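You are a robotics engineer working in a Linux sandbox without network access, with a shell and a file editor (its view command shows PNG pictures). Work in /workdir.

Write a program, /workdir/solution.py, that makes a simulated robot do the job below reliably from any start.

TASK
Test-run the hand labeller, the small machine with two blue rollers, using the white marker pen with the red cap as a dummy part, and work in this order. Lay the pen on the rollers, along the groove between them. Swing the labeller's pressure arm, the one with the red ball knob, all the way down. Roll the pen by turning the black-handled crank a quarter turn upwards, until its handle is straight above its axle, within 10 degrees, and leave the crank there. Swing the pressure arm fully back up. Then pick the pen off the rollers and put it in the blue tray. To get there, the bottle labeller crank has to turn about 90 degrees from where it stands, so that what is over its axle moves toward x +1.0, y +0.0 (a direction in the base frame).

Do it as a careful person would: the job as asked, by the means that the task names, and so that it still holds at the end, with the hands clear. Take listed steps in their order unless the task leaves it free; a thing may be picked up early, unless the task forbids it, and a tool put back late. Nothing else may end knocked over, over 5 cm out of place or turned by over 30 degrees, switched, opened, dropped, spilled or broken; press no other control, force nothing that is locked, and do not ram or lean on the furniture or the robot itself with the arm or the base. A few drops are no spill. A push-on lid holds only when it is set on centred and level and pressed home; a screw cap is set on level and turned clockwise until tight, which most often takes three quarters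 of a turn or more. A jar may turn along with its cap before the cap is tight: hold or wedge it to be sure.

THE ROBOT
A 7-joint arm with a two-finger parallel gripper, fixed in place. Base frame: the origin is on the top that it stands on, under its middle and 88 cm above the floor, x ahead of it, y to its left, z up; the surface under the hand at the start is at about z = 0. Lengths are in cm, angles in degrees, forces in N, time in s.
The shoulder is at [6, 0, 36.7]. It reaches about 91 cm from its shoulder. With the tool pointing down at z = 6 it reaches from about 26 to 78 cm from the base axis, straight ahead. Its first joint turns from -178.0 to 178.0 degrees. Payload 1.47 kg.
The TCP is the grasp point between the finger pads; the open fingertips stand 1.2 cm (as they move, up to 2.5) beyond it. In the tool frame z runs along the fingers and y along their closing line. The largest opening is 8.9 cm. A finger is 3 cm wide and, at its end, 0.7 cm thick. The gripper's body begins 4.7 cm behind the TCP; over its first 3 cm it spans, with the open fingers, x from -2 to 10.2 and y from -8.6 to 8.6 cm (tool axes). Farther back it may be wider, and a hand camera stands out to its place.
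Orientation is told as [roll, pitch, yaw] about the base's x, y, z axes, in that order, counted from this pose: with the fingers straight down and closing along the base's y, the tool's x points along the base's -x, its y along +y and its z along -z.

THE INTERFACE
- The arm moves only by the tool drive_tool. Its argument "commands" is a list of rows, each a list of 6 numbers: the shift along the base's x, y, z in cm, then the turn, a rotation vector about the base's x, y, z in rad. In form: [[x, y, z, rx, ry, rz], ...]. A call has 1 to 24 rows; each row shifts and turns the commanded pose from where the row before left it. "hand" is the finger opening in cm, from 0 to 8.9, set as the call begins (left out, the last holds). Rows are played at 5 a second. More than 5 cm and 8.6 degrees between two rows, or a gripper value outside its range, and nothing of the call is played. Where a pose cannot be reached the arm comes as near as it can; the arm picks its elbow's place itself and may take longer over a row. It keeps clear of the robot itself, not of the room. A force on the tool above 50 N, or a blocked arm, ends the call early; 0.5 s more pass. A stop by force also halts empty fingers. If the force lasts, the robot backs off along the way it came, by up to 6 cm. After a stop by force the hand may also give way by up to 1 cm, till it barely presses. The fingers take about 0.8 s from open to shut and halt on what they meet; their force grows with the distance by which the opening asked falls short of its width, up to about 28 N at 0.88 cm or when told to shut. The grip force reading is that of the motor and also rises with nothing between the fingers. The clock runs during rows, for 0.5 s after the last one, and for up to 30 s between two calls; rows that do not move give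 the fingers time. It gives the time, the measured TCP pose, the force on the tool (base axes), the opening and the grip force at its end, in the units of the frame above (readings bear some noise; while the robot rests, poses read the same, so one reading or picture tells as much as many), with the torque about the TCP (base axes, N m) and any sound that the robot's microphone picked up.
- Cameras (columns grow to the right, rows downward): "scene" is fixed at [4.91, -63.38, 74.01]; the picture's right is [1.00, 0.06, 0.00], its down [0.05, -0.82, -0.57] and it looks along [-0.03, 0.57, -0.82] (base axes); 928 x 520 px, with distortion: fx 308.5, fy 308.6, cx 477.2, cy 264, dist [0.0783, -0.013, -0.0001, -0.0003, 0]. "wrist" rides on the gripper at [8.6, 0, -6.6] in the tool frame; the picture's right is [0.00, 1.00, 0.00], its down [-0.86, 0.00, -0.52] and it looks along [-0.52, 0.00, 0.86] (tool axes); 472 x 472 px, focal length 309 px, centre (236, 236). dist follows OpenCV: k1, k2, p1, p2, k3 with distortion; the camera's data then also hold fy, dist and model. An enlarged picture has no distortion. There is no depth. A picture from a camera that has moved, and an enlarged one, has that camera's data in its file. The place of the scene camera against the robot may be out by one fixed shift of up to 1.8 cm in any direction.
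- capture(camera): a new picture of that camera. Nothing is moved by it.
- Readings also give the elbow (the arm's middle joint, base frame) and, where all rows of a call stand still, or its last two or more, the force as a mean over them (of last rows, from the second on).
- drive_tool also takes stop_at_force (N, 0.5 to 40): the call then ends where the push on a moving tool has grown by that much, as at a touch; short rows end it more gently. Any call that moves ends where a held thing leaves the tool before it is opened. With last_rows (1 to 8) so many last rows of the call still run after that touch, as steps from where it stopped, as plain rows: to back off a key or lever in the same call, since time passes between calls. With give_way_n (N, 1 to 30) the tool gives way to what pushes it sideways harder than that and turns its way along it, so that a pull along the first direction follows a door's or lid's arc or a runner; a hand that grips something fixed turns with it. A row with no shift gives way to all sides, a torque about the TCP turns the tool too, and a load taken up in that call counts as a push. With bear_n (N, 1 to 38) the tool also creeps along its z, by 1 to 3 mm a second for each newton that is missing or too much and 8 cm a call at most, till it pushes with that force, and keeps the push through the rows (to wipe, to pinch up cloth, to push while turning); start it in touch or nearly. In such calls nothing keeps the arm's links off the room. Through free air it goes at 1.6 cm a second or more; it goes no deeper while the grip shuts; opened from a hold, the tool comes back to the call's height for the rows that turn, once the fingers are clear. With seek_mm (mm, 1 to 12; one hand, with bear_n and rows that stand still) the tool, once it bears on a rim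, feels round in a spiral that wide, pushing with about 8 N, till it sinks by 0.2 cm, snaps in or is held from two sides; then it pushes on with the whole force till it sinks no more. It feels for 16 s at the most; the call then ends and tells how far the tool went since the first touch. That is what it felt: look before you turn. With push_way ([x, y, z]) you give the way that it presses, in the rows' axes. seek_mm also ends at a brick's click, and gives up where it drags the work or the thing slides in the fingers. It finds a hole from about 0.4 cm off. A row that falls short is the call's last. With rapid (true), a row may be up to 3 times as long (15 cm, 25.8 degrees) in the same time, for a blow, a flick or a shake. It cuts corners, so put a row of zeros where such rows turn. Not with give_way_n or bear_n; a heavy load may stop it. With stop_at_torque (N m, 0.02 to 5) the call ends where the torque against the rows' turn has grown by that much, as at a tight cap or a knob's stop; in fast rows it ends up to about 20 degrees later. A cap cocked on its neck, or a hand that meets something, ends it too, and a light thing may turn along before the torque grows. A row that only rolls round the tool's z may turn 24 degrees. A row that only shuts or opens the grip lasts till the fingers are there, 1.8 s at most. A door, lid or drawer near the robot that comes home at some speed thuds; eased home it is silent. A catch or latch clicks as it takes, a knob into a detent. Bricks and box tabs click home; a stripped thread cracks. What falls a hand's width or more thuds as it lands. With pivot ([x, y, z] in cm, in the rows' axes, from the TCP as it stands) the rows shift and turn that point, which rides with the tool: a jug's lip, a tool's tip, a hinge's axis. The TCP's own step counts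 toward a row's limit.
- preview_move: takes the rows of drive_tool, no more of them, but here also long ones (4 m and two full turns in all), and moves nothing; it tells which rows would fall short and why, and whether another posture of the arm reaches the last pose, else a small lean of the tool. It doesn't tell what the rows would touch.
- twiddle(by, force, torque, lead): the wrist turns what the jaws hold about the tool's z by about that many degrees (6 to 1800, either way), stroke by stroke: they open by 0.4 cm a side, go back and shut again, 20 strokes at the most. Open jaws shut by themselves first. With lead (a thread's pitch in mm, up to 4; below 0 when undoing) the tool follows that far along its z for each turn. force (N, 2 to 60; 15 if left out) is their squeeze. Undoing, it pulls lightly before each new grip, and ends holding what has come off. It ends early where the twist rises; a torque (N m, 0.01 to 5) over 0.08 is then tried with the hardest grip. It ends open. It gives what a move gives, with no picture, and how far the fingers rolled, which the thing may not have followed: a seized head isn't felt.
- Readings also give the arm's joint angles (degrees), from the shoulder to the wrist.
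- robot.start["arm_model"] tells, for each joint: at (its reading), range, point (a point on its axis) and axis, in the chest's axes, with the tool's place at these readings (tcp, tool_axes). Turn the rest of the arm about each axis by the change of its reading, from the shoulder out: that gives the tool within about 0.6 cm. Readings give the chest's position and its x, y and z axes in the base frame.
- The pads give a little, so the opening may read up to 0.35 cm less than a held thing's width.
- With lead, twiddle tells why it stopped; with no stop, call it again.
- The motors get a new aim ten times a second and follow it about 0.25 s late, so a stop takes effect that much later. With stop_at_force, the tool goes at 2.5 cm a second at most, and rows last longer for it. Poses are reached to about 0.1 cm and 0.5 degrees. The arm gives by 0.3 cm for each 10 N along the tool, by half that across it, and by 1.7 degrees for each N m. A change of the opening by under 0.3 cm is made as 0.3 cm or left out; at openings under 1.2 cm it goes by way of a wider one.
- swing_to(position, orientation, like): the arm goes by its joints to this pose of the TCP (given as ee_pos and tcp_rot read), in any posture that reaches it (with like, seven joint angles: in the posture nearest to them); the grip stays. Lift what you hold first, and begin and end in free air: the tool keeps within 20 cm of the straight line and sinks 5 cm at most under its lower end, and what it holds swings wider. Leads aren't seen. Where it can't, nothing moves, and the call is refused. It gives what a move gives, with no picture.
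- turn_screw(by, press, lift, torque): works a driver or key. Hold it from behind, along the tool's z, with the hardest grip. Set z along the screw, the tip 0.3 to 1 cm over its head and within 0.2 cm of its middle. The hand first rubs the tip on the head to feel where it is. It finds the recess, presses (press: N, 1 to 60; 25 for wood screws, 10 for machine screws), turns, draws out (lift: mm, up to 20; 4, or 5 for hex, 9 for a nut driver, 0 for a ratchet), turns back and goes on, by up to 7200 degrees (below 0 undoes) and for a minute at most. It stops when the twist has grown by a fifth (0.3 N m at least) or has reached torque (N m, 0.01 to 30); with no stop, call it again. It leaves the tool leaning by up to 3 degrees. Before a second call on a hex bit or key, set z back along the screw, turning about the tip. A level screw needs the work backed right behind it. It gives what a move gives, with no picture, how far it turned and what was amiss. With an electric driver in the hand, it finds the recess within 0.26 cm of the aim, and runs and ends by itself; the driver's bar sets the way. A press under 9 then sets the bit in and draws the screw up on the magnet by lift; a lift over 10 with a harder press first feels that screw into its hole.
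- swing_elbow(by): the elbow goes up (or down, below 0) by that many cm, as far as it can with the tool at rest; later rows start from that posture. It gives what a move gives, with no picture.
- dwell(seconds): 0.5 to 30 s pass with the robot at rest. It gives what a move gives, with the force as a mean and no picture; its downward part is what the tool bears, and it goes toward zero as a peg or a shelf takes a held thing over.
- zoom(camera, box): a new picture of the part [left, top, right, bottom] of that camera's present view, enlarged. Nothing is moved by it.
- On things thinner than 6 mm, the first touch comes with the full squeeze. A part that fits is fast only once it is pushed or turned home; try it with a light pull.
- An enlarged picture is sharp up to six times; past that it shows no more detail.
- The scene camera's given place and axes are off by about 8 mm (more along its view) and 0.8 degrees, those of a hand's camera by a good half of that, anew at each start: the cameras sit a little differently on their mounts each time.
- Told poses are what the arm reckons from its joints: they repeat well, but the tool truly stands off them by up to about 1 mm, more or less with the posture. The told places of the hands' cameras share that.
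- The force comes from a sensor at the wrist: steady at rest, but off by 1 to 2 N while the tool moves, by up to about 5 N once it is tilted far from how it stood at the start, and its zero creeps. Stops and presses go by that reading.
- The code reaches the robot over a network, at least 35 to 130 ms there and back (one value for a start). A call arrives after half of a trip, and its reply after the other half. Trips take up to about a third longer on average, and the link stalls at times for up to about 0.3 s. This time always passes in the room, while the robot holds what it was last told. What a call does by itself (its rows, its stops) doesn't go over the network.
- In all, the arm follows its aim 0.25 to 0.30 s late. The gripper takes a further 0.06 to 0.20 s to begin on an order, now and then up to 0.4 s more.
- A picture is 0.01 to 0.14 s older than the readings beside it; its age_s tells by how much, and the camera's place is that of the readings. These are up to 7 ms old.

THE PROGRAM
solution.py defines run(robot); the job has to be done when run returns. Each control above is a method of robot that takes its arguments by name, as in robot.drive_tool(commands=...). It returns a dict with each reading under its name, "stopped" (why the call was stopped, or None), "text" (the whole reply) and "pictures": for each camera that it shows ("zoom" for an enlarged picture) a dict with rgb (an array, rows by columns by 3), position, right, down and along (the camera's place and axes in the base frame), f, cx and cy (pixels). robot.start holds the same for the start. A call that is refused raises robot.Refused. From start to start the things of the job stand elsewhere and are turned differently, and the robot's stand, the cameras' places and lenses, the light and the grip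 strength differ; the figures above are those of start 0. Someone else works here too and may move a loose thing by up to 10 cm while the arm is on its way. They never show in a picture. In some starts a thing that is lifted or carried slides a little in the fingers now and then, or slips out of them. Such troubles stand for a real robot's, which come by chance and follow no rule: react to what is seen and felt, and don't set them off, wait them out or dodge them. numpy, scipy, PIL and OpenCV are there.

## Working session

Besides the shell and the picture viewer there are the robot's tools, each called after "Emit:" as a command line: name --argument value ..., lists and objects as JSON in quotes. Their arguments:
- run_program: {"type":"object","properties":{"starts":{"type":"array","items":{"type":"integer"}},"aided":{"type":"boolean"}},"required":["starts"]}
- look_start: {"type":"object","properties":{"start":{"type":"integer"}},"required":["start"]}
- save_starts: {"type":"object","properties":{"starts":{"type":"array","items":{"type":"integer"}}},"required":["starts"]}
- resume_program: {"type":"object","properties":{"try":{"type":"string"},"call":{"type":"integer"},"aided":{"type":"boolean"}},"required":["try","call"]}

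Start 0 reads:
time: 0.0
ee_pos: [19.04, -38.84, 45.72]
tcp_rot: [0.1, 0.0, 0.0]
ft_force: [0.0, 0.0, 0.0]
wrist_torque: [0.0, 0.0, 0.0]
finger_gap: 8.87
finger_force: 0.0
joint angles: [-76.2, -13.1, 4.1, 109.3, 0.9, 83.8, 107.8]
elbow: [6.0, 1.59, 66.38]
chest position: [-0.01, -0.0, 36.69]
chest axes: [[1.0, -0.0002, 0.0], [0.0002, 1.0, 0.0], [0.0, 0.0, 1.0]]
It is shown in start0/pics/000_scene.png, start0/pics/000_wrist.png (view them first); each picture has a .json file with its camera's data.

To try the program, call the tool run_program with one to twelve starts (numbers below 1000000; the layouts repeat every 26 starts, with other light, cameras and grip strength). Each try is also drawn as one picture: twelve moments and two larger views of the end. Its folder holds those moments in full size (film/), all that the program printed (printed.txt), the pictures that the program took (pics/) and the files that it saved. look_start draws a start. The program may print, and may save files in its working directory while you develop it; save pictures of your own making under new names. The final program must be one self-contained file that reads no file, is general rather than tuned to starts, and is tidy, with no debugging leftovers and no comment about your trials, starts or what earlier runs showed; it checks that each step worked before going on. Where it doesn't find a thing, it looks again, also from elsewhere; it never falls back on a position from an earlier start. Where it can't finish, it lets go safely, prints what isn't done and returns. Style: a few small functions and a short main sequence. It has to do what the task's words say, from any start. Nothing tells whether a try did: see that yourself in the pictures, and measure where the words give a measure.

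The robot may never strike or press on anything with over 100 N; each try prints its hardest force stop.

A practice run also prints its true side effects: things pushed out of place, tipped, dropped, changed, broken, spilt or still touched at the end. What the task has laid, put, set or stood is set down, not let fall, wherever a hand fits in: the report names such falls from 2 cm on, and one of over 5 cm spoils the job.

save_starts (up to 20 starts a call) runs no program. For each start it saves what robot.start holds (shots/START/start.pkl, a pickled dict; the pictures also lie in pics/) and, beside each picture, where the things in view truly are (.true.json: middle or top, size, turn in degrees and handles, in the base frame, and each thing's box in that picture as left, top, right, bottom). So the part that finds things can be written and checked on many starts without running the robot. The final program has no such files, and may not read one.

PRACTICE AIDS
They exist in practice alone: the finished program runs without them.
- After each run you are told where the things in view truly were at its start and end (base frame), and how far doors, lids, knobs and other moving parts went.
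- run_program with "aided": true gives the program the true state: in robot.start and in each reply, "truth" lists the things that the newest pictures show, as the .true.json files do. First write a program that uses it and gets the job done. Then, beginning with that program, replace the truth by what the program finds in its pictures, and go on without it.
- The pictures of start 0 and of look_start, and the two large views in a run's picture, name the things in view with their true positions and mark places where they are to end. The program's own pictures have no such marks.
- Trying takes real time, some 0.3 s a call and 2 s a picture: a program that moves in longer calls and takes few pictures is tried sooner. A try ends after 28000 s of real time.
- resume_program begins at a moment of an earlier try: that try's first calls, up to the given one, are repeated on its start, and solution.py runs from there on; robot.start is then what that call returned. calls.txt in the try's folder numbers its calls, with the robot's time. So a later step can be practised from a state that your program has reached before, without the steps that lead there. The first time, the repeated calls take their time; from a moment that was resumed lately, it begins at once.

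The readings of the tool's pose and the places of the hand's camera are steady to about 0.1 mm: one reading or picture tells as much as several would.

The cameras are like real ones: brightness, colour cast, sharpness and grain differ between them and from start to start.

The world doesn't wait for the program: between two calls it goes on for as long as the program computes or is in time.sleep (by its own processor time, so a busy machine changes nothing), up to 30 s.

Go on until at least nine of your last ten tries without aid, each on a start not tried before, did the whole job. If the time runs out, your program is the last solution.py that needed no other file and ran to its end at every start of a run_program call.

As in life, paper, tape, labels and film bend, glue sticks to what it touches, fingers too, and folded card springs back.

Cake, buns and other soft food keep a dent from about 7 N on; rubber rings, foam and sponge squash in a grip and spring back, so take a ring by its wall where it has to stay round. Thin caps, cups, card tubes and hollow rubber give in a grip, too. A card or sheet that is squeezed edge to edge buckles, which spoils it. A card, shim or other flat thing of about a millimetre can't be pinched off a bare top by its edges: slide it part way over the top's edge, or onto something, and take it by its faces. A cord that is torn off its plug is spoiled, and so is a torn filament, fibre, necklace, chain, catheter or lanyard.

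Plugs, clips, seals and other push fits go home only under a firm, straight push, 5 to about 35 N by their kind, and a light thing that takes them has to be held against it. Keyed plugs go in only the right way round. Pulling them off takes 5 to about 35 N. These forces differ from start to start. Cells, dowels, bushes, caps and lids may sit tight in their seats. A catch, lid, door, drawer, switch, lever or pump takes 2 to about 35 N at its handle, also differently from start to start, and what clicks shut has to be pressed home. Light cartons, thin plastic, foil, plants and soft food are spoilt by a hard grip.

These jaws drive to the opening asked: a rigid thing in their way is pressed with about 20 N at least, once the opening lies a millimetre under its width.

```bash
cd /workdir; ls -laR . | head -50; cat start0/pics/*.json; nproc; python3 -V
```

```text
.:
total 16
drwxr-xr-x  4 agent agent 4096 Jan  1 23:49 .
drwxr-xr-x 22 root  root  4096 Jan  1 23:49 ..
drwxr-xr-x  2 agent agent 4096 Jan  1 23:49 pics
drwxr-xr-x  3 agent agent 4096 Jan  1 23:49 start0

./pics:
total 8
drwxr-xr-x 2 agent agent 4096 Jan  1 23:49 .
drwxr-xr-x 4 agent agent 4096 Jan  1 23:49 ..

./start0:
total 12
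drwxr-xr-x 3 agent agent 4096 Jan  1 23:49 .
drwxr-xr-x 4 agent agent 4096 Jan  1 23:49 ..
drwxr-xr-x 2 agent agent 4096 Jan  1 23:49 pics

./start0/pics:
total 1060
drwxr-xr-x 2 agent agent   4096 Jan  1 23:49 .
drwxr-xr-x 3 agent agent   4096 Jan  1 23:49 ..
-rw-r--r-- 1 agent agent    270 Jan  1  1970 000_scene.json
-rw-r--r-- 1 agent agent 756207 Jan  1  1970 000_scene.png
-rw-r--r-- 1 agent agent    190 Jan  1  1970 000_wrist.json
-rw-r--r-- 1 agent agent 307491 Jan  1  1970 000_wrist.png
{"position": [4.91, -63.38, 74.01], "right": [0.9983, 0.0588, 0.0], "down": [0.0483, -0.8202, -0.57], "along": [-0.0335, 0.569, -0.8216], "f": 308.5, "cx": 477.2, "cy": 264.0, "fy": 308.6, "dist": [0.0783, -0.013, -0.0001, -0.0003, 0], "model": "radial", "age_s": 0.045}{"position": [10.42, -38.77, 52.32], "right": [0.0004, 1.0, 0.003], "down": [0.8566, -0.0018, 0.516], "along": [0.516, 0.0024, -0.8566], "f": 308.7, "cx": 236.0, "cy": 236.0, "age_s": 0.035}2
Python 3.13.15
```

View /workdir/start0/pics/000_scene.png

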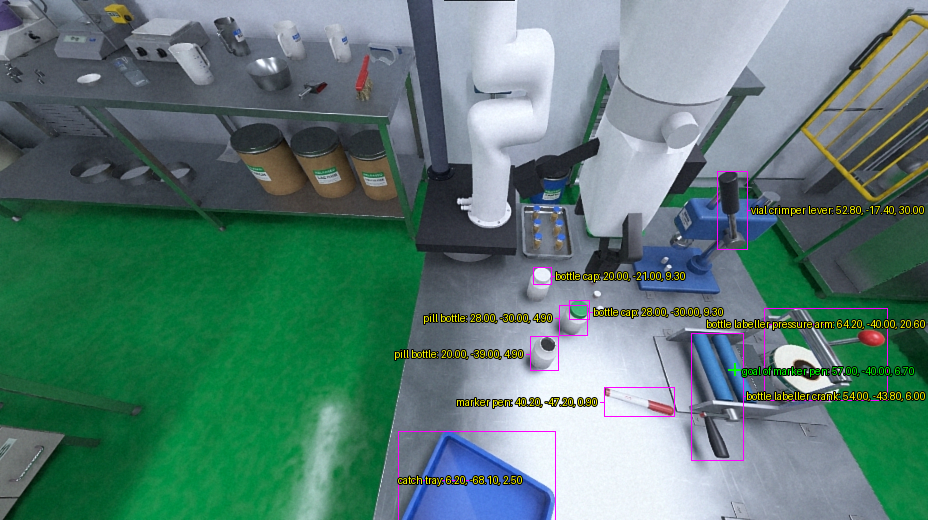

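View /workdir/start0/pics/000_wrist.png

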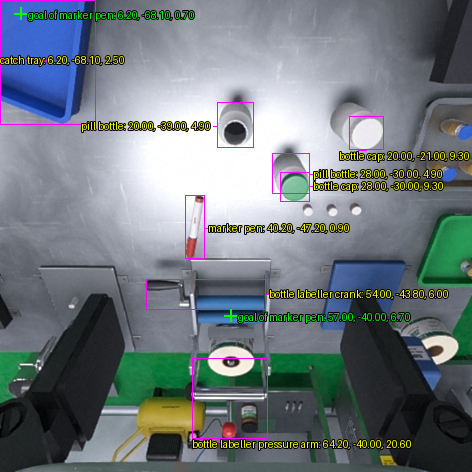

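Emit:
save_starts --starts '[0,1,2,3,4,5,6,7,8,9,10,11,12]'

```text
shots/0: start.pkl, pics/000_scene.true.json, pics/000_wrist.true.json
shots/1: start.pkl, pics/000_scene.true.json, pics/000_wrist.true.json
shots/2: start.pkl, pics/000_scene.true.json, pics/000_wrist.true.json
shots/3: start.pkl, pics/000_scene.true.json, pics/000_wrist.true.json
shots/4: start.pkl, pics/000_scene.true.json, pics/000_wrist.true.json
shots/5: start.pkl, pics/000_scene.true.json, pics/000_wrist.true.json
shots/6: start.pkl, pics/000_scene.true.json, pics/000_wrist.true.json
shots/7: start.pkl, pics/000_scene.true.json, pics/000_wrist.true.json
shots/8: start.pkl, pics/000_scene.true.json, pics/000_wrist.true.json
shots/9: start.pkl, pics/000_scene.true.json, pics/000_wrist.true.json
shots/10: start.pkl, pics/000_scene.true.json, pics/000_wrist.true.json
shots/11: start.pkl, pics/000_scene.true.json, pics/000_wrist.true.json
shots/12: start.pkl, pics/000_scene.true.json, pics/000_wrist.true.json
```

Emit:
look_start --start 1

```text
time: 0.0
ee_pos: [24.94, -43.06, 42.93]
tcp_rot: [0.0, 0.0, 0.0]
ft_force: [0.0, 0.0, 0.0]
wrist_torque: [0.0, 0.0, 0.0]
finger_gap: 8.88
finger_force: 0.1
joint angles: [-67.0, -1.8, 0.7, 102.2, 0.0, 79.6, 113.7]
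elbow: [7.8, -3.99, 66.21]
chest position: [-0.0, 0.0, 36.69]
chest axes: [[1.0, -0.0002, 0.0], [0.0002, 1.0, 0.0], [0.0, 0.0, 1.0]]
pictures: runs/002_start1/pics/000_scene.png, runs/002_start1/pics/000_wrist.png
```

```bash
cd /workdir; ls shots/0 shots/0/pics; cat shots/0/pics/000_scene.true.json; echo; cat shots/0/pics/000_wrist.true.json; python3 -c "
import pickle
d=pickle.load(open('shots/0/start.pkl','rb'))
for k,v in d.items():
    if k=='pictures':
        for c,p in v.items(): print(c,{a:(b if a!='rgb' else b.shape) for a,b in p.items()})
    else: print(k,repr(v))
"
```

```text
shots/0:
pics
start.pkl

shots/0/pics:
000_scene.json
000_scene.png
000_scene.true.json
000_wrist.json
000_wrist.png
000_wrist.true.json
{"time_s": 0.0, "things": [{"name": "marker pen", "centre": [40.2, -47.2, 0.9], "size": [13.5, 2.0, 1.8], "yaw": -12.0, "tilt": 0, "foot_top_z": [0.0, 1.8], "box": [604, 387, 674, 416]}, {"name": "bottle labeller rollers", "top": [57.0, -40.0, 6.7], "size": [11.0, 5.6], "yaw": -90.0}, {"name": "bottle labeller pressure arm", "centre": [64.2, -40.0, 20.6], "handles": [[67.9, -40.0, 24.4]], "moves": "turns", "axis": [0.0, -1.0, 0.0], "pivot": [64.2, -40.0, 13.4], "now": -0.0, "shut_open": [0.0, 85.0], "box": [764, 308, 887, 400]}, {"name": "bottle labeller crank", "centre": [54.0, -43.8, 6.0], "handles": [[50.4, -54.0, 6.0]], "moves": "turns", "axis": [0.0, 1.0, 0.0], "pivot": [54.9, -48.2, 6.0], "now": 90.0, "shut_open": [0.0, 360.0], "box": [691, 333, 743, 460]}, {"name": "catch tray", "centre": [6.2, -68.1, 2.5], "size": [22.0, 17.0, 5.0], "yaw": 158.0, "tilt": 0, "foot_top_z": [0.0, 5.0], "box": [398, 431, 555, 529]}, {"name": "bottle cap", "centre": [28.0, -30.0, 9.3], "size": [4.1, 4.1, 1.6], "yaw": -61.0, "tilt": 0, "foot_top_z": [8.5, 10.1], "box":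 [569, 300, 589, 319]}, {"name": "bottle cap", "centre": [20.0, -21.0, 9.3], "size": [4.1, 4.1, 1.6], "yaw": 155.0, "tilt": 0, "foot_top_z": [8.5, 10.1], "box": [533, 267, 551, 284]}, {"name": "pill bottle", "centre": [20.0, -39.0, 4.9], "size": [5.2, 5.2, 9.8], "yaw": -40.0, "tilt": 0, "foot_top_z": [0.0, 9.8], "box": [530, 336, 558, 370]}, {"name": "vial crimper lever", "centre": [52.8, -17.4, 30.0], "handles": [[49.8, -17.4, 34.3]], "moves": "turns", "axis": [0.0, -1.0, 0.0], "pivot": [59.0, -17.4, 21.1], "now": -0.0, "shut_open": [0.0, 70.0], "box": [717, 171, 747, 249]}, {"name": "pill bottle", "centre": [28.0, -30.0, 4.9], "size": [5.2, 5.2, 9.8], "yaw": -61.0, "tilt": 0, "foot_top_z": [0.0, 9.8], "box": [559, 305, 587, 335]}]}
{"time_s": 0.0, "things": [{"name": "marker pen", "centre": [40.2, -47.2, 0.9], "size": [13.5, 2.0, 1.8], "yaw": -12.0, "tilt": 0, "foot_top_z": [0.0, 1.8], "box": [185, 195, 204, 258]}, {"name": "bottle labeller rollers", "top": [57.0, -40.0, 6.7], "size": [11.0, 5.6], "yaw": -90.0}, {"name": "bottle labeller pressure arm", "centre": [64.2, -40.0, 20.6], "handles": [[67.9, -40.0, 24.4]], "moves": "turns", "axis": [0.0, -1.0, 0.0], "pivot": [64.2, -40.0, 13.4], "now": -0.0, "shut_open": [0.0, 85.0], "box": [192, 358, 267, 438]}, {"name": "bottle labeller crank", "centre": [54.0, -43.8, 6.0], "handles": [[50.4, -54.0, 6.0]], "moves": "turns", "axis": [0.0, 1.0, 0.0], "pivot": [54.9, -48.2, 6.0], "now": 90.0, "shut_open": [0.0, 360.0], "box": [146, 279, 265, 309]}, {"name": "catch tray", "centre": [6.2, -68.1, 2.5], "size": [22.0, 17.0, 5.0], "yaw": 158.0, "tilt": 0, "foot_top_z": [0.0, 5.0], "box": [0, 0, 95, 124]}, {"name": "bottle cap", "centre": [28.0, -30.0, 9.3], "size": [4.1, 4.1, 1.6], "yaw": -61.0, "tilt": 0, "foot_top_z": [8.5, 10.1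], "box": [280, 172, 309, 201]}, {"name": "bottle cap", "centre": [20.0, -21.0, 9.3], "size": [4.1, 4.1, 1.6], "yaw": 155.0, "tilt": 0, "foot_top_z": [8.5, 10.1], "box": [349, 116, 383, 149]}, {"name": "pill bottle", "centre": [20.0, -39.0, 4.9], "size": [5.2, 5.2, 9.8], "yaw": -40.0, "tilt": 0, "foot_top_z": [0.0, 9.8], "box": [217, 102, 253, 147]}, {"name": "vial crimper lever", "centre": [52.8, -17.4, 30.0], "handles": [[49.8, -17.4, 34.3]], "moves": "turns", "axis": [0.0, -1.0, 0.0], "pivot": [59.0, -17.4, 21.1], "now": -0.0, "shut_open": [0.0, 70.0]}, {"name": "pill bottle", "centre": [28.0, -30.0, 4.9], "size": [5.2, 5.2, 9.8], "yaw": -61.0, "tilt": 0, "foot_top_z": [0.0, 9.8], "box": [272, 153, 309, 193]}]}stopped None
text 'time: 0.0\nee_pos: [19.04, -38.84, 45.72]\ntcp_rot: [0.1, 0.0, 0.0]\nft_force: [0.0, 0.0, 0.0]\nwrist_torque: [0.0, 0.0, 0.0]\nfinger_gap: 8.87\nfinger_force: 0.0\njoint angles: [-76.2, -13.1, 4.1, 109.3, 0.9, 83.8, 107.8]\nelbow: [6.0, 1.59, 66.38]\nchest position: [-0.01, -0.0, 36.69]\nchest axes: [[1.0, -0.0002, 0.0], [0.0002, 1.0, 0.0], [0.0, 0.0, 1.0]]'
time 0.0
ee_pos [19.04, -38.84, 45.72]
tcp_rot [0.1, 0.0, 0.0]
ft_force [0.0, 0.0, 0.0]
wrist_torque [0.0, 0.0, 0.0]
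finger_gap 8.87
finger_force 0.0
joint angles [-76.2, -13.1, 4.1, 109.3, 0.9, 83.8, 107.8]
elbow [6.0, 1.59, 66.38]
chest position [-0.01, -0.0, 36.69]
chest axes [[1.0, -0.0002, 0.0], [0.0002, 1.0, 0.0], [0.0, 0.0, 1.0]]
scene {'position': array([  4.91, -63.38,  74.01]), 'right': array([0.9983, 0.0588, 0.    ]), 'down': array([ 0.0483, -0.8202, -0.57  ]), 'along': array([-0.0335,  0.569 , -0.8216]), 'f': 308.5, 'cx': 477.2, 'cy': 264.0, 'fy': 308.6, 'dist': array([ 0.0783, -0.013 , -0.0001, -0.0003,  0.    ]), 'model': 'radial', 'age_s': 0.045, 'rgb': (520, 928, 3)}
wrist {'position': array([ 10.42, -38.77,  52.32]), 'right': array([4.e-04, 1.e+00, 3.e-03]), 'down': array([ 0.8566, -0.0018,  0.516 ]), 'along': array([ 0.516 ,  0.0024, -0.8566]), 'f': 308.7, 'cx': 236.0, 'cy': 236.0, 'age_s': 0.035, 'rgb': (472, 472, 3)}
arm_model {'at': [-76.18, -13.07, 4.13, 109.29, 0.95, 83.84, 107.77], 'range': [[-175.0, 175.0], [-116.0, 118.0], [-175.0, 175.0], [-3.0, 181.0], [-175.0, 175.0], [-95.0, 178.0], [-175.0, 175.0]], 'point': [[6.0, 0.0, 0.0], [6.0, 0.0, 0.0], [4.42, 6.43, 28.54], [6.0, 1.57, 29.73], [16.75, -31.62, 33.7], [16.75, -31.62, 33.7], [19.06, -38.85, 23.99]], 'axis': [[0.0, 0.0, 1.0], [0.9711, 0.2389, 0.0], [-0.054, 0.2196, 0.9741], [0.9518, 0.3063, -0.0163], [0.3028, -0.9468, -0.1089], [0.9525, 0.3046, 0.0001], [-0.0003, 0.0015, -1.0]], 'slides': [False, False, False, False, False, False, False], 'tcp': [19.06, -38.82, 9.01], 'tool_axes': [[-1.0, 0.0006, 0.0003], [0.0006, 1.0, 0.0015], [-0.0003, 0.0015, -1.0]]}
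```

View /workdir/runs/002_start1/pics/000_scene.png

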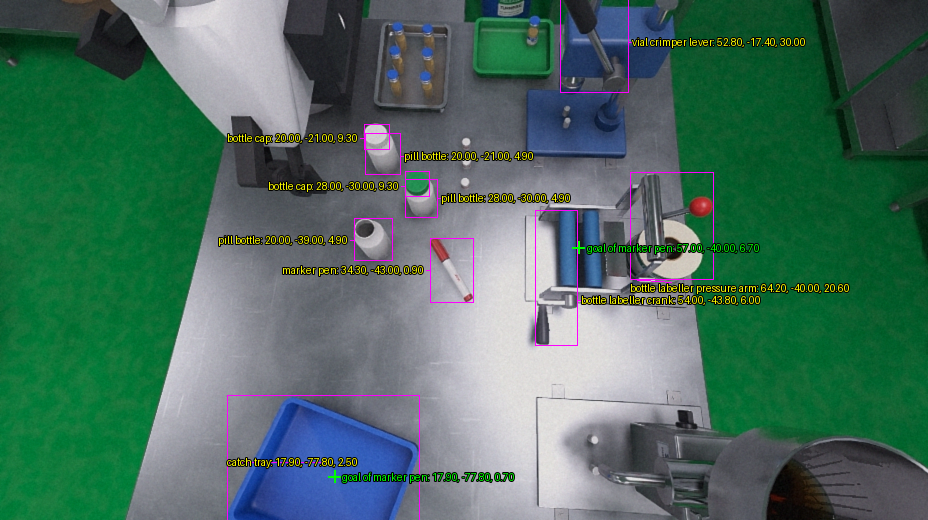

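```bash
cd /workdir; cat > tab.py <<'E'
import json,pickle,sys,glob,os
for s in sorted(int(x) for x in os.listdir('shots')):
    d=pickle.load(open(f'shots/{s}/start.pkl','rb'))
    th={}
    for c in('scene','wrist'):
        for t in json.load(open(f'shots/{s}/pics/000_{c}.true.json'))['things']: th.setdefault(t['name'],t)
    p=d['pictures']['scene']
    print(s,'ee',d['ee_pos'],d['tcp_rot'],'cam',p['position'],p['along'],p['f'],p['rgb'].shape,p.get('model'),'wf',d['pictures']['wrist']['f'], d['chest position'])
    for n in('marker pen','catch tray','bottle labeller rollers','bottle labeller pressure arm','bottle labeller crank'):
        t=th.get(n)
        print('    ',n,{k:v for k,v in t.items() if k not in('name','box','moves','shut_open','tilt')} if t else None)
    print('     others',[(n,t.get('centre')) for n,t in th.items() if 'labeller' not in n and n not in('marker pen','catch tray')])
E
python3 tab.py
python3 -c "
from PIL import Image
import pickle
W=Image.new('RGB',(928*2,520*3))
for k in range(2):
  for i in range(6):
    d=pickle.load(open(f'shots/{k*6+i+1}/start.pkl','rb'))
    W.paste(Image.fromarray(d['pictures']['scene']['rgb']),((i%2)*928,(i//2)*520))
  W.save(f'pics/m{k}.png')
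"
```

```text
0 ee [19.04, -38.84, 45.72] [0.1, 0.0, 0.0] cam [  4.91 -63.38  74.01] [-0.0335  0.569  -0.8216] 308.5 (520, 928, 3) radial wf 308.7 [-0.01, -0.0, 36.69]
     marker pen {'centre': [40.2, -47.2, 0.9], 'size': [13.5, 2.0, 1.8], 'yaw': -12.0, 'foot_top_z': [0.0, 1.8]}
     catch tray {'centre': [6.2, -68.1, 2.5], 'size': [22.0, 17.0, 5.0], 'yaw': 158.0, 'foot_top_z': [0.0, 5.0]}
     bottle labeller rollers {'top': [57.0, -40.0, 6.7], 'size': [11.0, 5.6], 'yaw': -90.0}
     bottle labeller pressure arm {'centre': [64.2, -40.0, 20.6], 'handles': [[67.9, -40.0, 24.4]], 'axis': [0.0, -1.0, 0.0], 'pivot': [64.2, -40.0, 13.4], 'now': -0.0}
     bottle labeller crank {'centre': [54.0, -43.8, 6.0], 'handles': [[50.4, -54.0, 6.0]], 'axis': [0.0, 1.0, 0.0], 'pivot': [54.9, -48.2, 6.0], 'now': 90.0}
     others [('bottle cap', [28.0, -30.0, 9.3]), ('pill bottle', [20.0, -39.0, 4.9]), ('vial crimper lever', [52.8, -17.4, 30.0])]
1 ee [24.94, -43.06, 42.93] [0.0, 0.0, 0.0] cam [ 39.98 -64.19  73.63] [-0.0098  0.2847 -0.9586] 402.9 (520, 928, 3) radial wf 308.7 [-0.0, 0.0, 36.69]
     marker pen {'centre': [34.3, -43.0, 0.9], 'size': [13.5, 2.0, 1.8], 'yaw': 123.0, 'foot_top_z': [0.0, 1.8]}
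     catch tray {'centre': [17.9, -77.8, 2.5], 'size': [22.0, 17.0, 5.0], 'yaw': 162.0, 'foot_top_z': [0.0, 5.0]}
     bottle labeller rollers {'top': [57.0, -40.0, 6.7], 'size': [11.0, 5.6], 'yaw': -90.0}
     bottle labeller pressure arm {'centre': [64.2, -40.0, 20.6], 'handles': [[67.9, -40.0, 24.4]], 'axis': [0.0, -1.0, 0.0], 'pivot': [64.2, -40.0, 13.4], 'now': -0.0}
     bottle labeller crank {'centre': [54.0, -43.8, 6.0], 'handles': [[50.4, -54.0, 6.0]], 'axis': [0.0, 1.0, 0.0], 'pivot': [54.9, -48.2, 6.0], 'now': 90.0}
     others [('bottle cap', [28.0, -30.0, 9.3]), ('pill bottle', [20.0, -39.0, 4.9]), ('vial crimper lever', [52.8, -17.4, 30.0])]
2 ee [11.3, 38.25, 43.08] [0.1, 0.1, -0.1] cam [ 40.17 -62.6   58.83] [ 0.0594  0.8429 -0.5348] 303.7 (520, 928, 3) radial wf 308.7 [-0.01, 0.0, 36.69]
     marker pen {'centre': [46.1, 43.9, 0.9], 'size': [13.5, 2.0, 1.8], 'yaw': -25.0, 'foot_top_z': [0.0, 1.8]}
     catch tray {'centre': [85.0, -3.4, 2.5], 'size': [22.0, 17.0, 5.0], 'yaw': -22.0, 'foot_top_z': [0.0, 5.0]}
     bottle labeller rollers {'top': [40.0, 57.0, 6.7], 'size': [11.0, 5.6], 'yaw': 0.0}
     bottle labeller pressure arm {'centre': [40.0, 64.2, 20.6], 'handles': [[40.0, 67.9, 24.4]], 'axis': [1.0, 0.0, 0.0], 'pivot': [40.0, 64.2, 13.4], 'now': -0.0}
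     bottle labeller crank {'centre': [43.8, 54.0, 6.0], 'handles': [[54.0, 50.4, 6.0]], 'axis': [-1.0, 0.0, 0.0], 'pivot': [48.2, 54.9, 6.0], 'now': 90.0}
     others [('vial crimper lever', [17.4, 52.8, 30.0]), ('vial crimper ram', [11.0, 54.5, 16.6]), ('bottle cap', [21.0, 20.0, 9.3]), ('uncrimped vial', [4.8, 27.3, 3.2]), ('desiccant canister', [16.5, 35.8, 1.0]), ('pill bottle', [21.0, 20.0, 4.9])]
3 ee [33.62, -31.79, 41.97] [0.0, 0.0, 0.0] cam [  6.47 -51.01  74.14] [ 0.5152 -0.3558 -0.7797] 305.1 (520, 928, 3) radial wf 308.7 [-0.01, 0.0, 36.69]
     marker pen {'centre': [31.1, -41.4, 0.9], 'size': [13.5, 2.0, 1.8], 'yaw': -59.0, 'foot_top_z': [0.0, 1.8]}
     catch tray {'centre': [24.4, -73.8, 2.5], 'size': [22.0, 17.0, 5.0], 'yaw': -93.0, 'foot_top_z': [0.0, 5.0]}
     bottle labeller rollers {'top': [57.0, -40.0, 6.7], 'size': [11.0, 5.6], 'yaw': -90.0}
     bottle labeller pressure arm {'centre': [64.2, -40.0, 20.6], 'handles': [[67.9, -40.0, 24.4]], 'axis': [0.0, -1.0, 0.0], 'pivot': [64.2, -40.0, 13.4], 'now': -0.0}
     bottle labeller crank {'centre': [54.0, -43.8, 6.0], 'handles': [[50.4, -54.0, 6.0]], 'axis': [0.0, 1.0, 0.0], 'pivot': [54.9, -48.2, 6.0], 'now': 90.0}
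     others [('vial crimper lever', [52.8, -17.4, 30.0]), ('bottle cap', [28.0, -30.0, 9.3]), ('pill bottle', [28.0, -30.0, 4.9]), ('vial crimper ram', [54.5, -11.0, 16.6]), ('desiccant canister', [36.0, -25.4, 1.0])]
4 ee [5.1, -44.58, 46.36] [0.0, 0.0, 0.0] cam [ 39.03 -63.94  73.9 ] [-0.3405  0.3713 -0.8638] 329.2 (520, 928, 3) radial wf 308.7 [-0.0, -0.0, 36.7]
     marker pen {'centre': [32.6, -44.9, 0.9], 'size': [13.5, 2.0, 1.8], 'yaw': 13.0, 'foot_top_z': [0.0, 1.8]}
     catch tray {'centre': [12.0, -65.6, 2.5], 'size': [22.0, 17.0, 5.0], 'yaw': -179.0, 'foot_top_z': [0.0, 5.0]}
     bottle labeller rollers {'top': [57.0, -40.0, 6.7], 'size': [11.0, 5.6], 'yaw': -90.0}
     bottle labeller pressure arm {'centre': [64.2, -40.0, 20.6], 'handles': [[67.9, -40.0, 24.4]], 'axis': [0.0, -1.0, 0.0], 'pivot': [64.2, -40.0, 13.4], 'now': -0.0}
     bottle labeller crank {'centre': [54.0, -43.8, 6.0], 'handles': [[50.4, -54.0, 6.0]], 'axis': [0.0, 1.0, 0.0], 'pivot': [54.9, -48.2, 6.0], 'now': 90.0}
     others []
5 ee [19.46, -34.53, 42.78] [0.1, 0.0, 0.0] cam [  6.67 -49.25  58.18] [ 0.586   0.2658 -0.7655] 294.4 (520, 928, 3) radial wf 308.7 [-0.01, 0.0, 36.71]
     marker pen {'centre': [43.2, -42.3, 0.9], 'size': [13.5, 2.0, 1.8], 'yaw': 67.0, 'foot_top_z': [0.0, 1.8]}
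     catch tray {'centre': [24.5, -72.6, 2.5], 'size': [22.0, 17.0, 5.0], 'yaw': 158.0, 'foot_top_z': [0.0, 5.0]}
     bottle labeller rollers {'top': [57.0, -40.0, 6.7], 'size': [11.0, 5.6], 'yaw': -90.0}
     bottle labeller pressure arm {'centre': [64.2, -40.0, 20.6], 'handles': [[67.9, -40.0, 24.4]], 'axis': [0.0, -1.0, 0.0], 'pivot': [64.2, -40.0, 13.4], 'now': -0.0}
     bottle labeller crank {'centre': [54.0, -43.8, 6.0], 'handles': [[50.4, -54.0, 6.0]], 'axis': [0.0, 1.0, 0.0], 'pivot': [54.9, -48.2, 6.0], 'now': 90.0}
     others [('bottle cap', [28.0, -30.0, 9.3]), ('pill bottle', [20.0, -39.0, 4.9]), ('vial crimper lever', [52.8, -17.4, 30.0])]
6 ee [4.54, -35.57, 39.65] [0.0, 0.0, 0.0] cam [ 38.82 -63.94  73.99] [-0.4131  0.3737 -0.8305] 290.9 (520, 928, 3) radial wf 308.7 [0.0, -0.0, 36.7]
     marker pen {'centre': [32.7, -45.6, 0.9], 'size': [13.5, 2.0, 1.8], 'yaw': 70.0, 'foot_top_z': [0.0, 1.8]}
     catch tray {'centre': [4.2, -66.0, 2.5], 'size': [22.0, 17.0, 5.0], 'yaw': 35.0, 'foot_top_z': [0.0, 5.0]}
     bottle labeller rollers {'top': [57.0, -40.0, 6.7], 'size': [11.0, 5.6], 'yaw': -90.0}
     bottle labeller pressure arm {'centre': [64.2, -40.0, 20.6], 'handles': [[67.9, -40.0, 24.4]], 'axis': [0.0, -1.0, 0.0], 'pivot': [64.2, -40.0, 13.4], 'now': -0.0}
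     bottle labeller crank {'centre': [54.0, -43.8, 6.0], 'handles': [[50.4, -54.0, 6.0]], 'axis': [0.0, 1.0, 0.0], 'pivot': [54.9, -48.2, 6.0], 'now': 90.0}
     others [('bottle cap', [20.0, -21.0, 9.3]), ('pill bottle', [20.0, -39.0, 4.9])]
7 ee [34.83, -30.31, 41.87] [0.0, 0.0, 0.0] cam [  5.88 -49.62  73.67] [ 0.308   0.135  -0.9418] 294.1 (520, 928, 3) radial wf 308.7 [0.01, 0.0, 36.7]
     marker pen {'centre': [34.6, -41.5, 0.9], 'size': [13.5, 2.0, 1.8], 'yaw': -47.0, 'foot_top_z': [0.0, 1.8]}
     catch tray {'centre': [24.6, -62.7, 2.5], 'size': [22.0, 17.0, 5.0], 'yaw': -28.0, 'foot_top_z': [0.0, 5.0]}
     bottle labeller rollers {'top': [57.0, -40.0, 6.7], 'size': [11.0, 5.6], 'yaw': -90.0}
     bottle labeller pressure arm {'centre': [64.2, -40.0, 20.6], 'handles': [[67.9, -40.0, 24.4]], 'axis': [0.0, -1.0, 0.0], 'pivot': [64.2, -40.0, 13.4], 'now': -0.0}
     bottle labeller crank {'centre': [54.0, -43.8, 6.0], 'handles': [[50.4, -54.0, 6.0]], 'axis': [0.0, 1.0, 0.0], 'pivot': [54.9, -48.2, 6.0], 'now': 90.0}
     others [('vial crimper lever', [52.8, -17.4, 30.0]), ('bottle cap', [28.0, -30.0, 9.3]), ('vial crimper ram', [54.5, -11.0, 16.6]), ('pill bottle', [28.0, -30.0, 4.9]), ('desiccant canister', [36.0, -25.4, 1.0])]
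8 ee [36.0, 19.29, 41.32] [0.0, -0.1, -0.1] cam [23.58 48.88 58.27] [ 0.5546 -0.3958 -0.732 ] 337.1 (520, 928, 3) radial wf 308.7 [-0.0, -0.0, 36.7]
     marker pen {'centre': [62.4, 14.0, 0.9], 'size': [13.5, 2.0, 1.8], 'yaw': -48.0, 'foot_top_z': [0.0, 1.8]}
     catch tray {'centre': [32.0, 16.1, 2.5], 'size': [22.0, 17.0, 5.0], 'yaw': -68.0, 'foot_top_z': [0.0, 5.0]}
     bottle labeller rollers {'top': [82.7, 2.1, 6.7], 'size': [11.0, 5.6], 'yaw': -135.0}
     bottle labeller pressure arm {'centre': [87.8, -3.0, 20.6], 'handles': [[90.4, -5.6, 24.4]], 'axis': [-0.71, -0.71, 0.0], 'pivot': [87.8, -3.0, 13.4], 'now': -0.0}
     bottle labeller crank {'centre': [77.9, 1.6, 6.0], 'handles': [[68.2, -3.1, 6.0]], 'axis': [0.71, 0.71, 0.0], 'pivot': [75.4, -2.2, 6.0], 'now': 90.0}
     others [('pill bottle', [57.3, 29.0, 4.9])]
9 ee [6.89, -49.91, 45.37] [0.0, 0.0, 0.0] cam [ 39.54 -63.65  73.89] [-0.162   0.4736 -0.8657] 345.1 (520, 928, 3) radial wf 308.7 [-0.0, 0.01, 36.71]
     marker pen {'centre': [30.4, -42.3, 0.9], 'size': [13.5, 2.0, 1.8], 'yaw': -48.0, 'foot_top_z': [0.0, 1.8]}
     catch tray {'centre': [8.0, -72.6, 2.5], 'size': [22.0, 17.0, 5.0], 'yaw': 135.0, 'foot_top_z': [0.0, 5.0]}
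     bottle labeller rollers {'top': [57.0, -40.0, 6.7], 'size': [11.0, 5.6], 'yaw': -90.0}
     bottle labeller pressure arm {'centre': [64.2, -40.0, 20.6], 'handles': [[67.9, -40.0, 24.4]], 'axis': [0.0, -1.0, 0.0], 'pivot': [64.2, -40.0, 13.4], 'now': -0.0}
     bottle labeller crank {'centre': [54.0, -43.8, 6.0], 'handles': [[50.4, -54.0, 6.0]], 'axis': [0.0, 1.0, 0.0], 'pivot': [54.9, -48.2, 6.0], 'now': 90.0}
     others [('pill bottle', [20.0, -39.0, 4.9])]
10 ee [45.56, -11.29, 41.27] [0.0, 0.0, -0.1] cam [  6.22 -48.89  74.03] [ 0.4272  0.3889 -0.8163] 333.1 (520, 928, 3) radial wf 308.7 [-0.0, 0.01, 36.7]
     marker pen {'centre': [31.0, -44.5, 0.9], 'size': [13.5, 2.0, 1.8], 'yaw': 116.0, 'foot_top_z': [0.0, 1.8]}
     catch tray {'centre': [22.4, -69.9, 2.5], 'size': [22.0, 17.0, 5.0], 'yaw': 87.0, 'foot_top_z': [0.0, 5.0]}
     bottle labeller rollers {'top': [57.0, -40.0, 6.7], 'size': [11.0, 5.6], 'yaw': -90.0}
     bottle labeller pressure arm {'centre': [64.2, -40.0, 20.6], 'handles': [[67.9, -40.0, 24.4]], 'axis': [0.0, -1.0, 0.0], 'pivot': [64.2, -40.0, 13.4], 'now': -0.0}
     bottle labeller crank {'centre': [54.0, -43.8, 6.0], 'handles': [[50.4, -54.0, 6.0]], 'axis': [0.0, 1.0, 0.0], 'pivot': [54.9, -48.2, 6.0], 'now': 90.0}
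     others [('vial crimper lever', [52.8, -17.4, 30.0]), ('vial crimper ram', [54.5, -11.0, 16.6]), ('bottle cap', [28.0, -30.0, 9.3]), ('desiccant canister', [35.8, -16.5, 1.0]), ('uncrimped vial', [27.3, -4.8, 3.2]), ('serum vial', [49.0, 9.5, 3.2]), ('tray', [45.0, 6.5, 1.3])]
11 ee [-0.68, -38.64, 37.78] [0.0, 0.0, 0.0] cam [ 39.38 -49.42  73.64] [-0.2181  0.2049 -0.9542] 301.6 (520, 928, 3) radial wf 308.7 [0.02, 0.02, 36.69]
     marker pen {'centre': [36.0, -46.4, 0.9], 'size': [13.5, 2.0, 1.8], 'yaw': 32.0, 'foot_top_z': [0.0, 1.8]}
     catch tray {'centre': [21.7, -69.3, 2.5], 'size': [22.0, 17.0, 5.0], 'yaw': 122.0, 'foot_top_z': [0.0, 5.0]}
     bottle labeller rollers {'top': [57.0, -40.0, 6.7], 'size': [11.0, 5.6], 'yaw': -90.0}
     bottle labeller pressure arm {'centre': [64.2, -40.0, 20.6], 'handles': [[67.9, -40.0, 24.4]], 'axis': [0.0, -1.0, 0.0], 'pivot': [64.2, -40.0, 13.4], 'now': -0.0}
     bottle labeller crank {'centre': [54.0, -43.8, 6.0], 'handles': [[50.4, -54.0, 6.0]], 'axis': [0.0, 1.0, 0.0], 'pivot': [54.9, -48.2, 6.0], 'now': 90.0}
     others [('bottle cap', [20.0, -21.0, 9.3]), ('pill bottle', [20.0, -39.0, 4.9])]
12 ee [43.79, -14.91, 47.89] [0.0, 0.1, 0.0] cam [20.49 47.82 75.31] [-0.5278 -0.7668 -0.3654] 267.5 (520, 928, 3) radial wf 308.7 [-0.01, -0.0, 36.7]
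     marker pen {'centre': [41.9, -47.1, 0.9], 'size': [13.5, 2.0, 1.8], 'yaw': 133.0, 'foot_top_z': [0.0, 1.8]}
     catch tray {'centre': [-0.7, -77.3, 2.5], 'size': [22.0, 17.0, 5.0], 'yaw': 24.0, 'foot_top_z': [0.0, 5.0]}
     bottle labeller rollers {'top': [57.0, -40.0, 6.7], 'size': [11.0, 5.6], 'yaw': -90.0}
     bottle labeller pressure arm {'centre': [64.2, -40.0, 20.6], 'handles': [[67.9, -40.0, 24.4]], 'axis': [0.0, -1.0, 0.0], 'pivot': [64.2, -40.0, 13.4], 'now': -0.0}
     bottle labeller crank {'centre': [54.0, -43.8, 6.0], 'handles': [[50.4, -54.0, 6.0]], 'axis': [0.0, 1.0, 0.0], 'pivot': [54.9, -48.2, 6.0], 'now': 90.0}
     others [('vial crimper lever', [52.8, -17.4, 30.0]), ('vial crimper ram', [54.5, -11.0, 16.6]), ('bottle cap', [28.0, -30.0, 9.3])]
```

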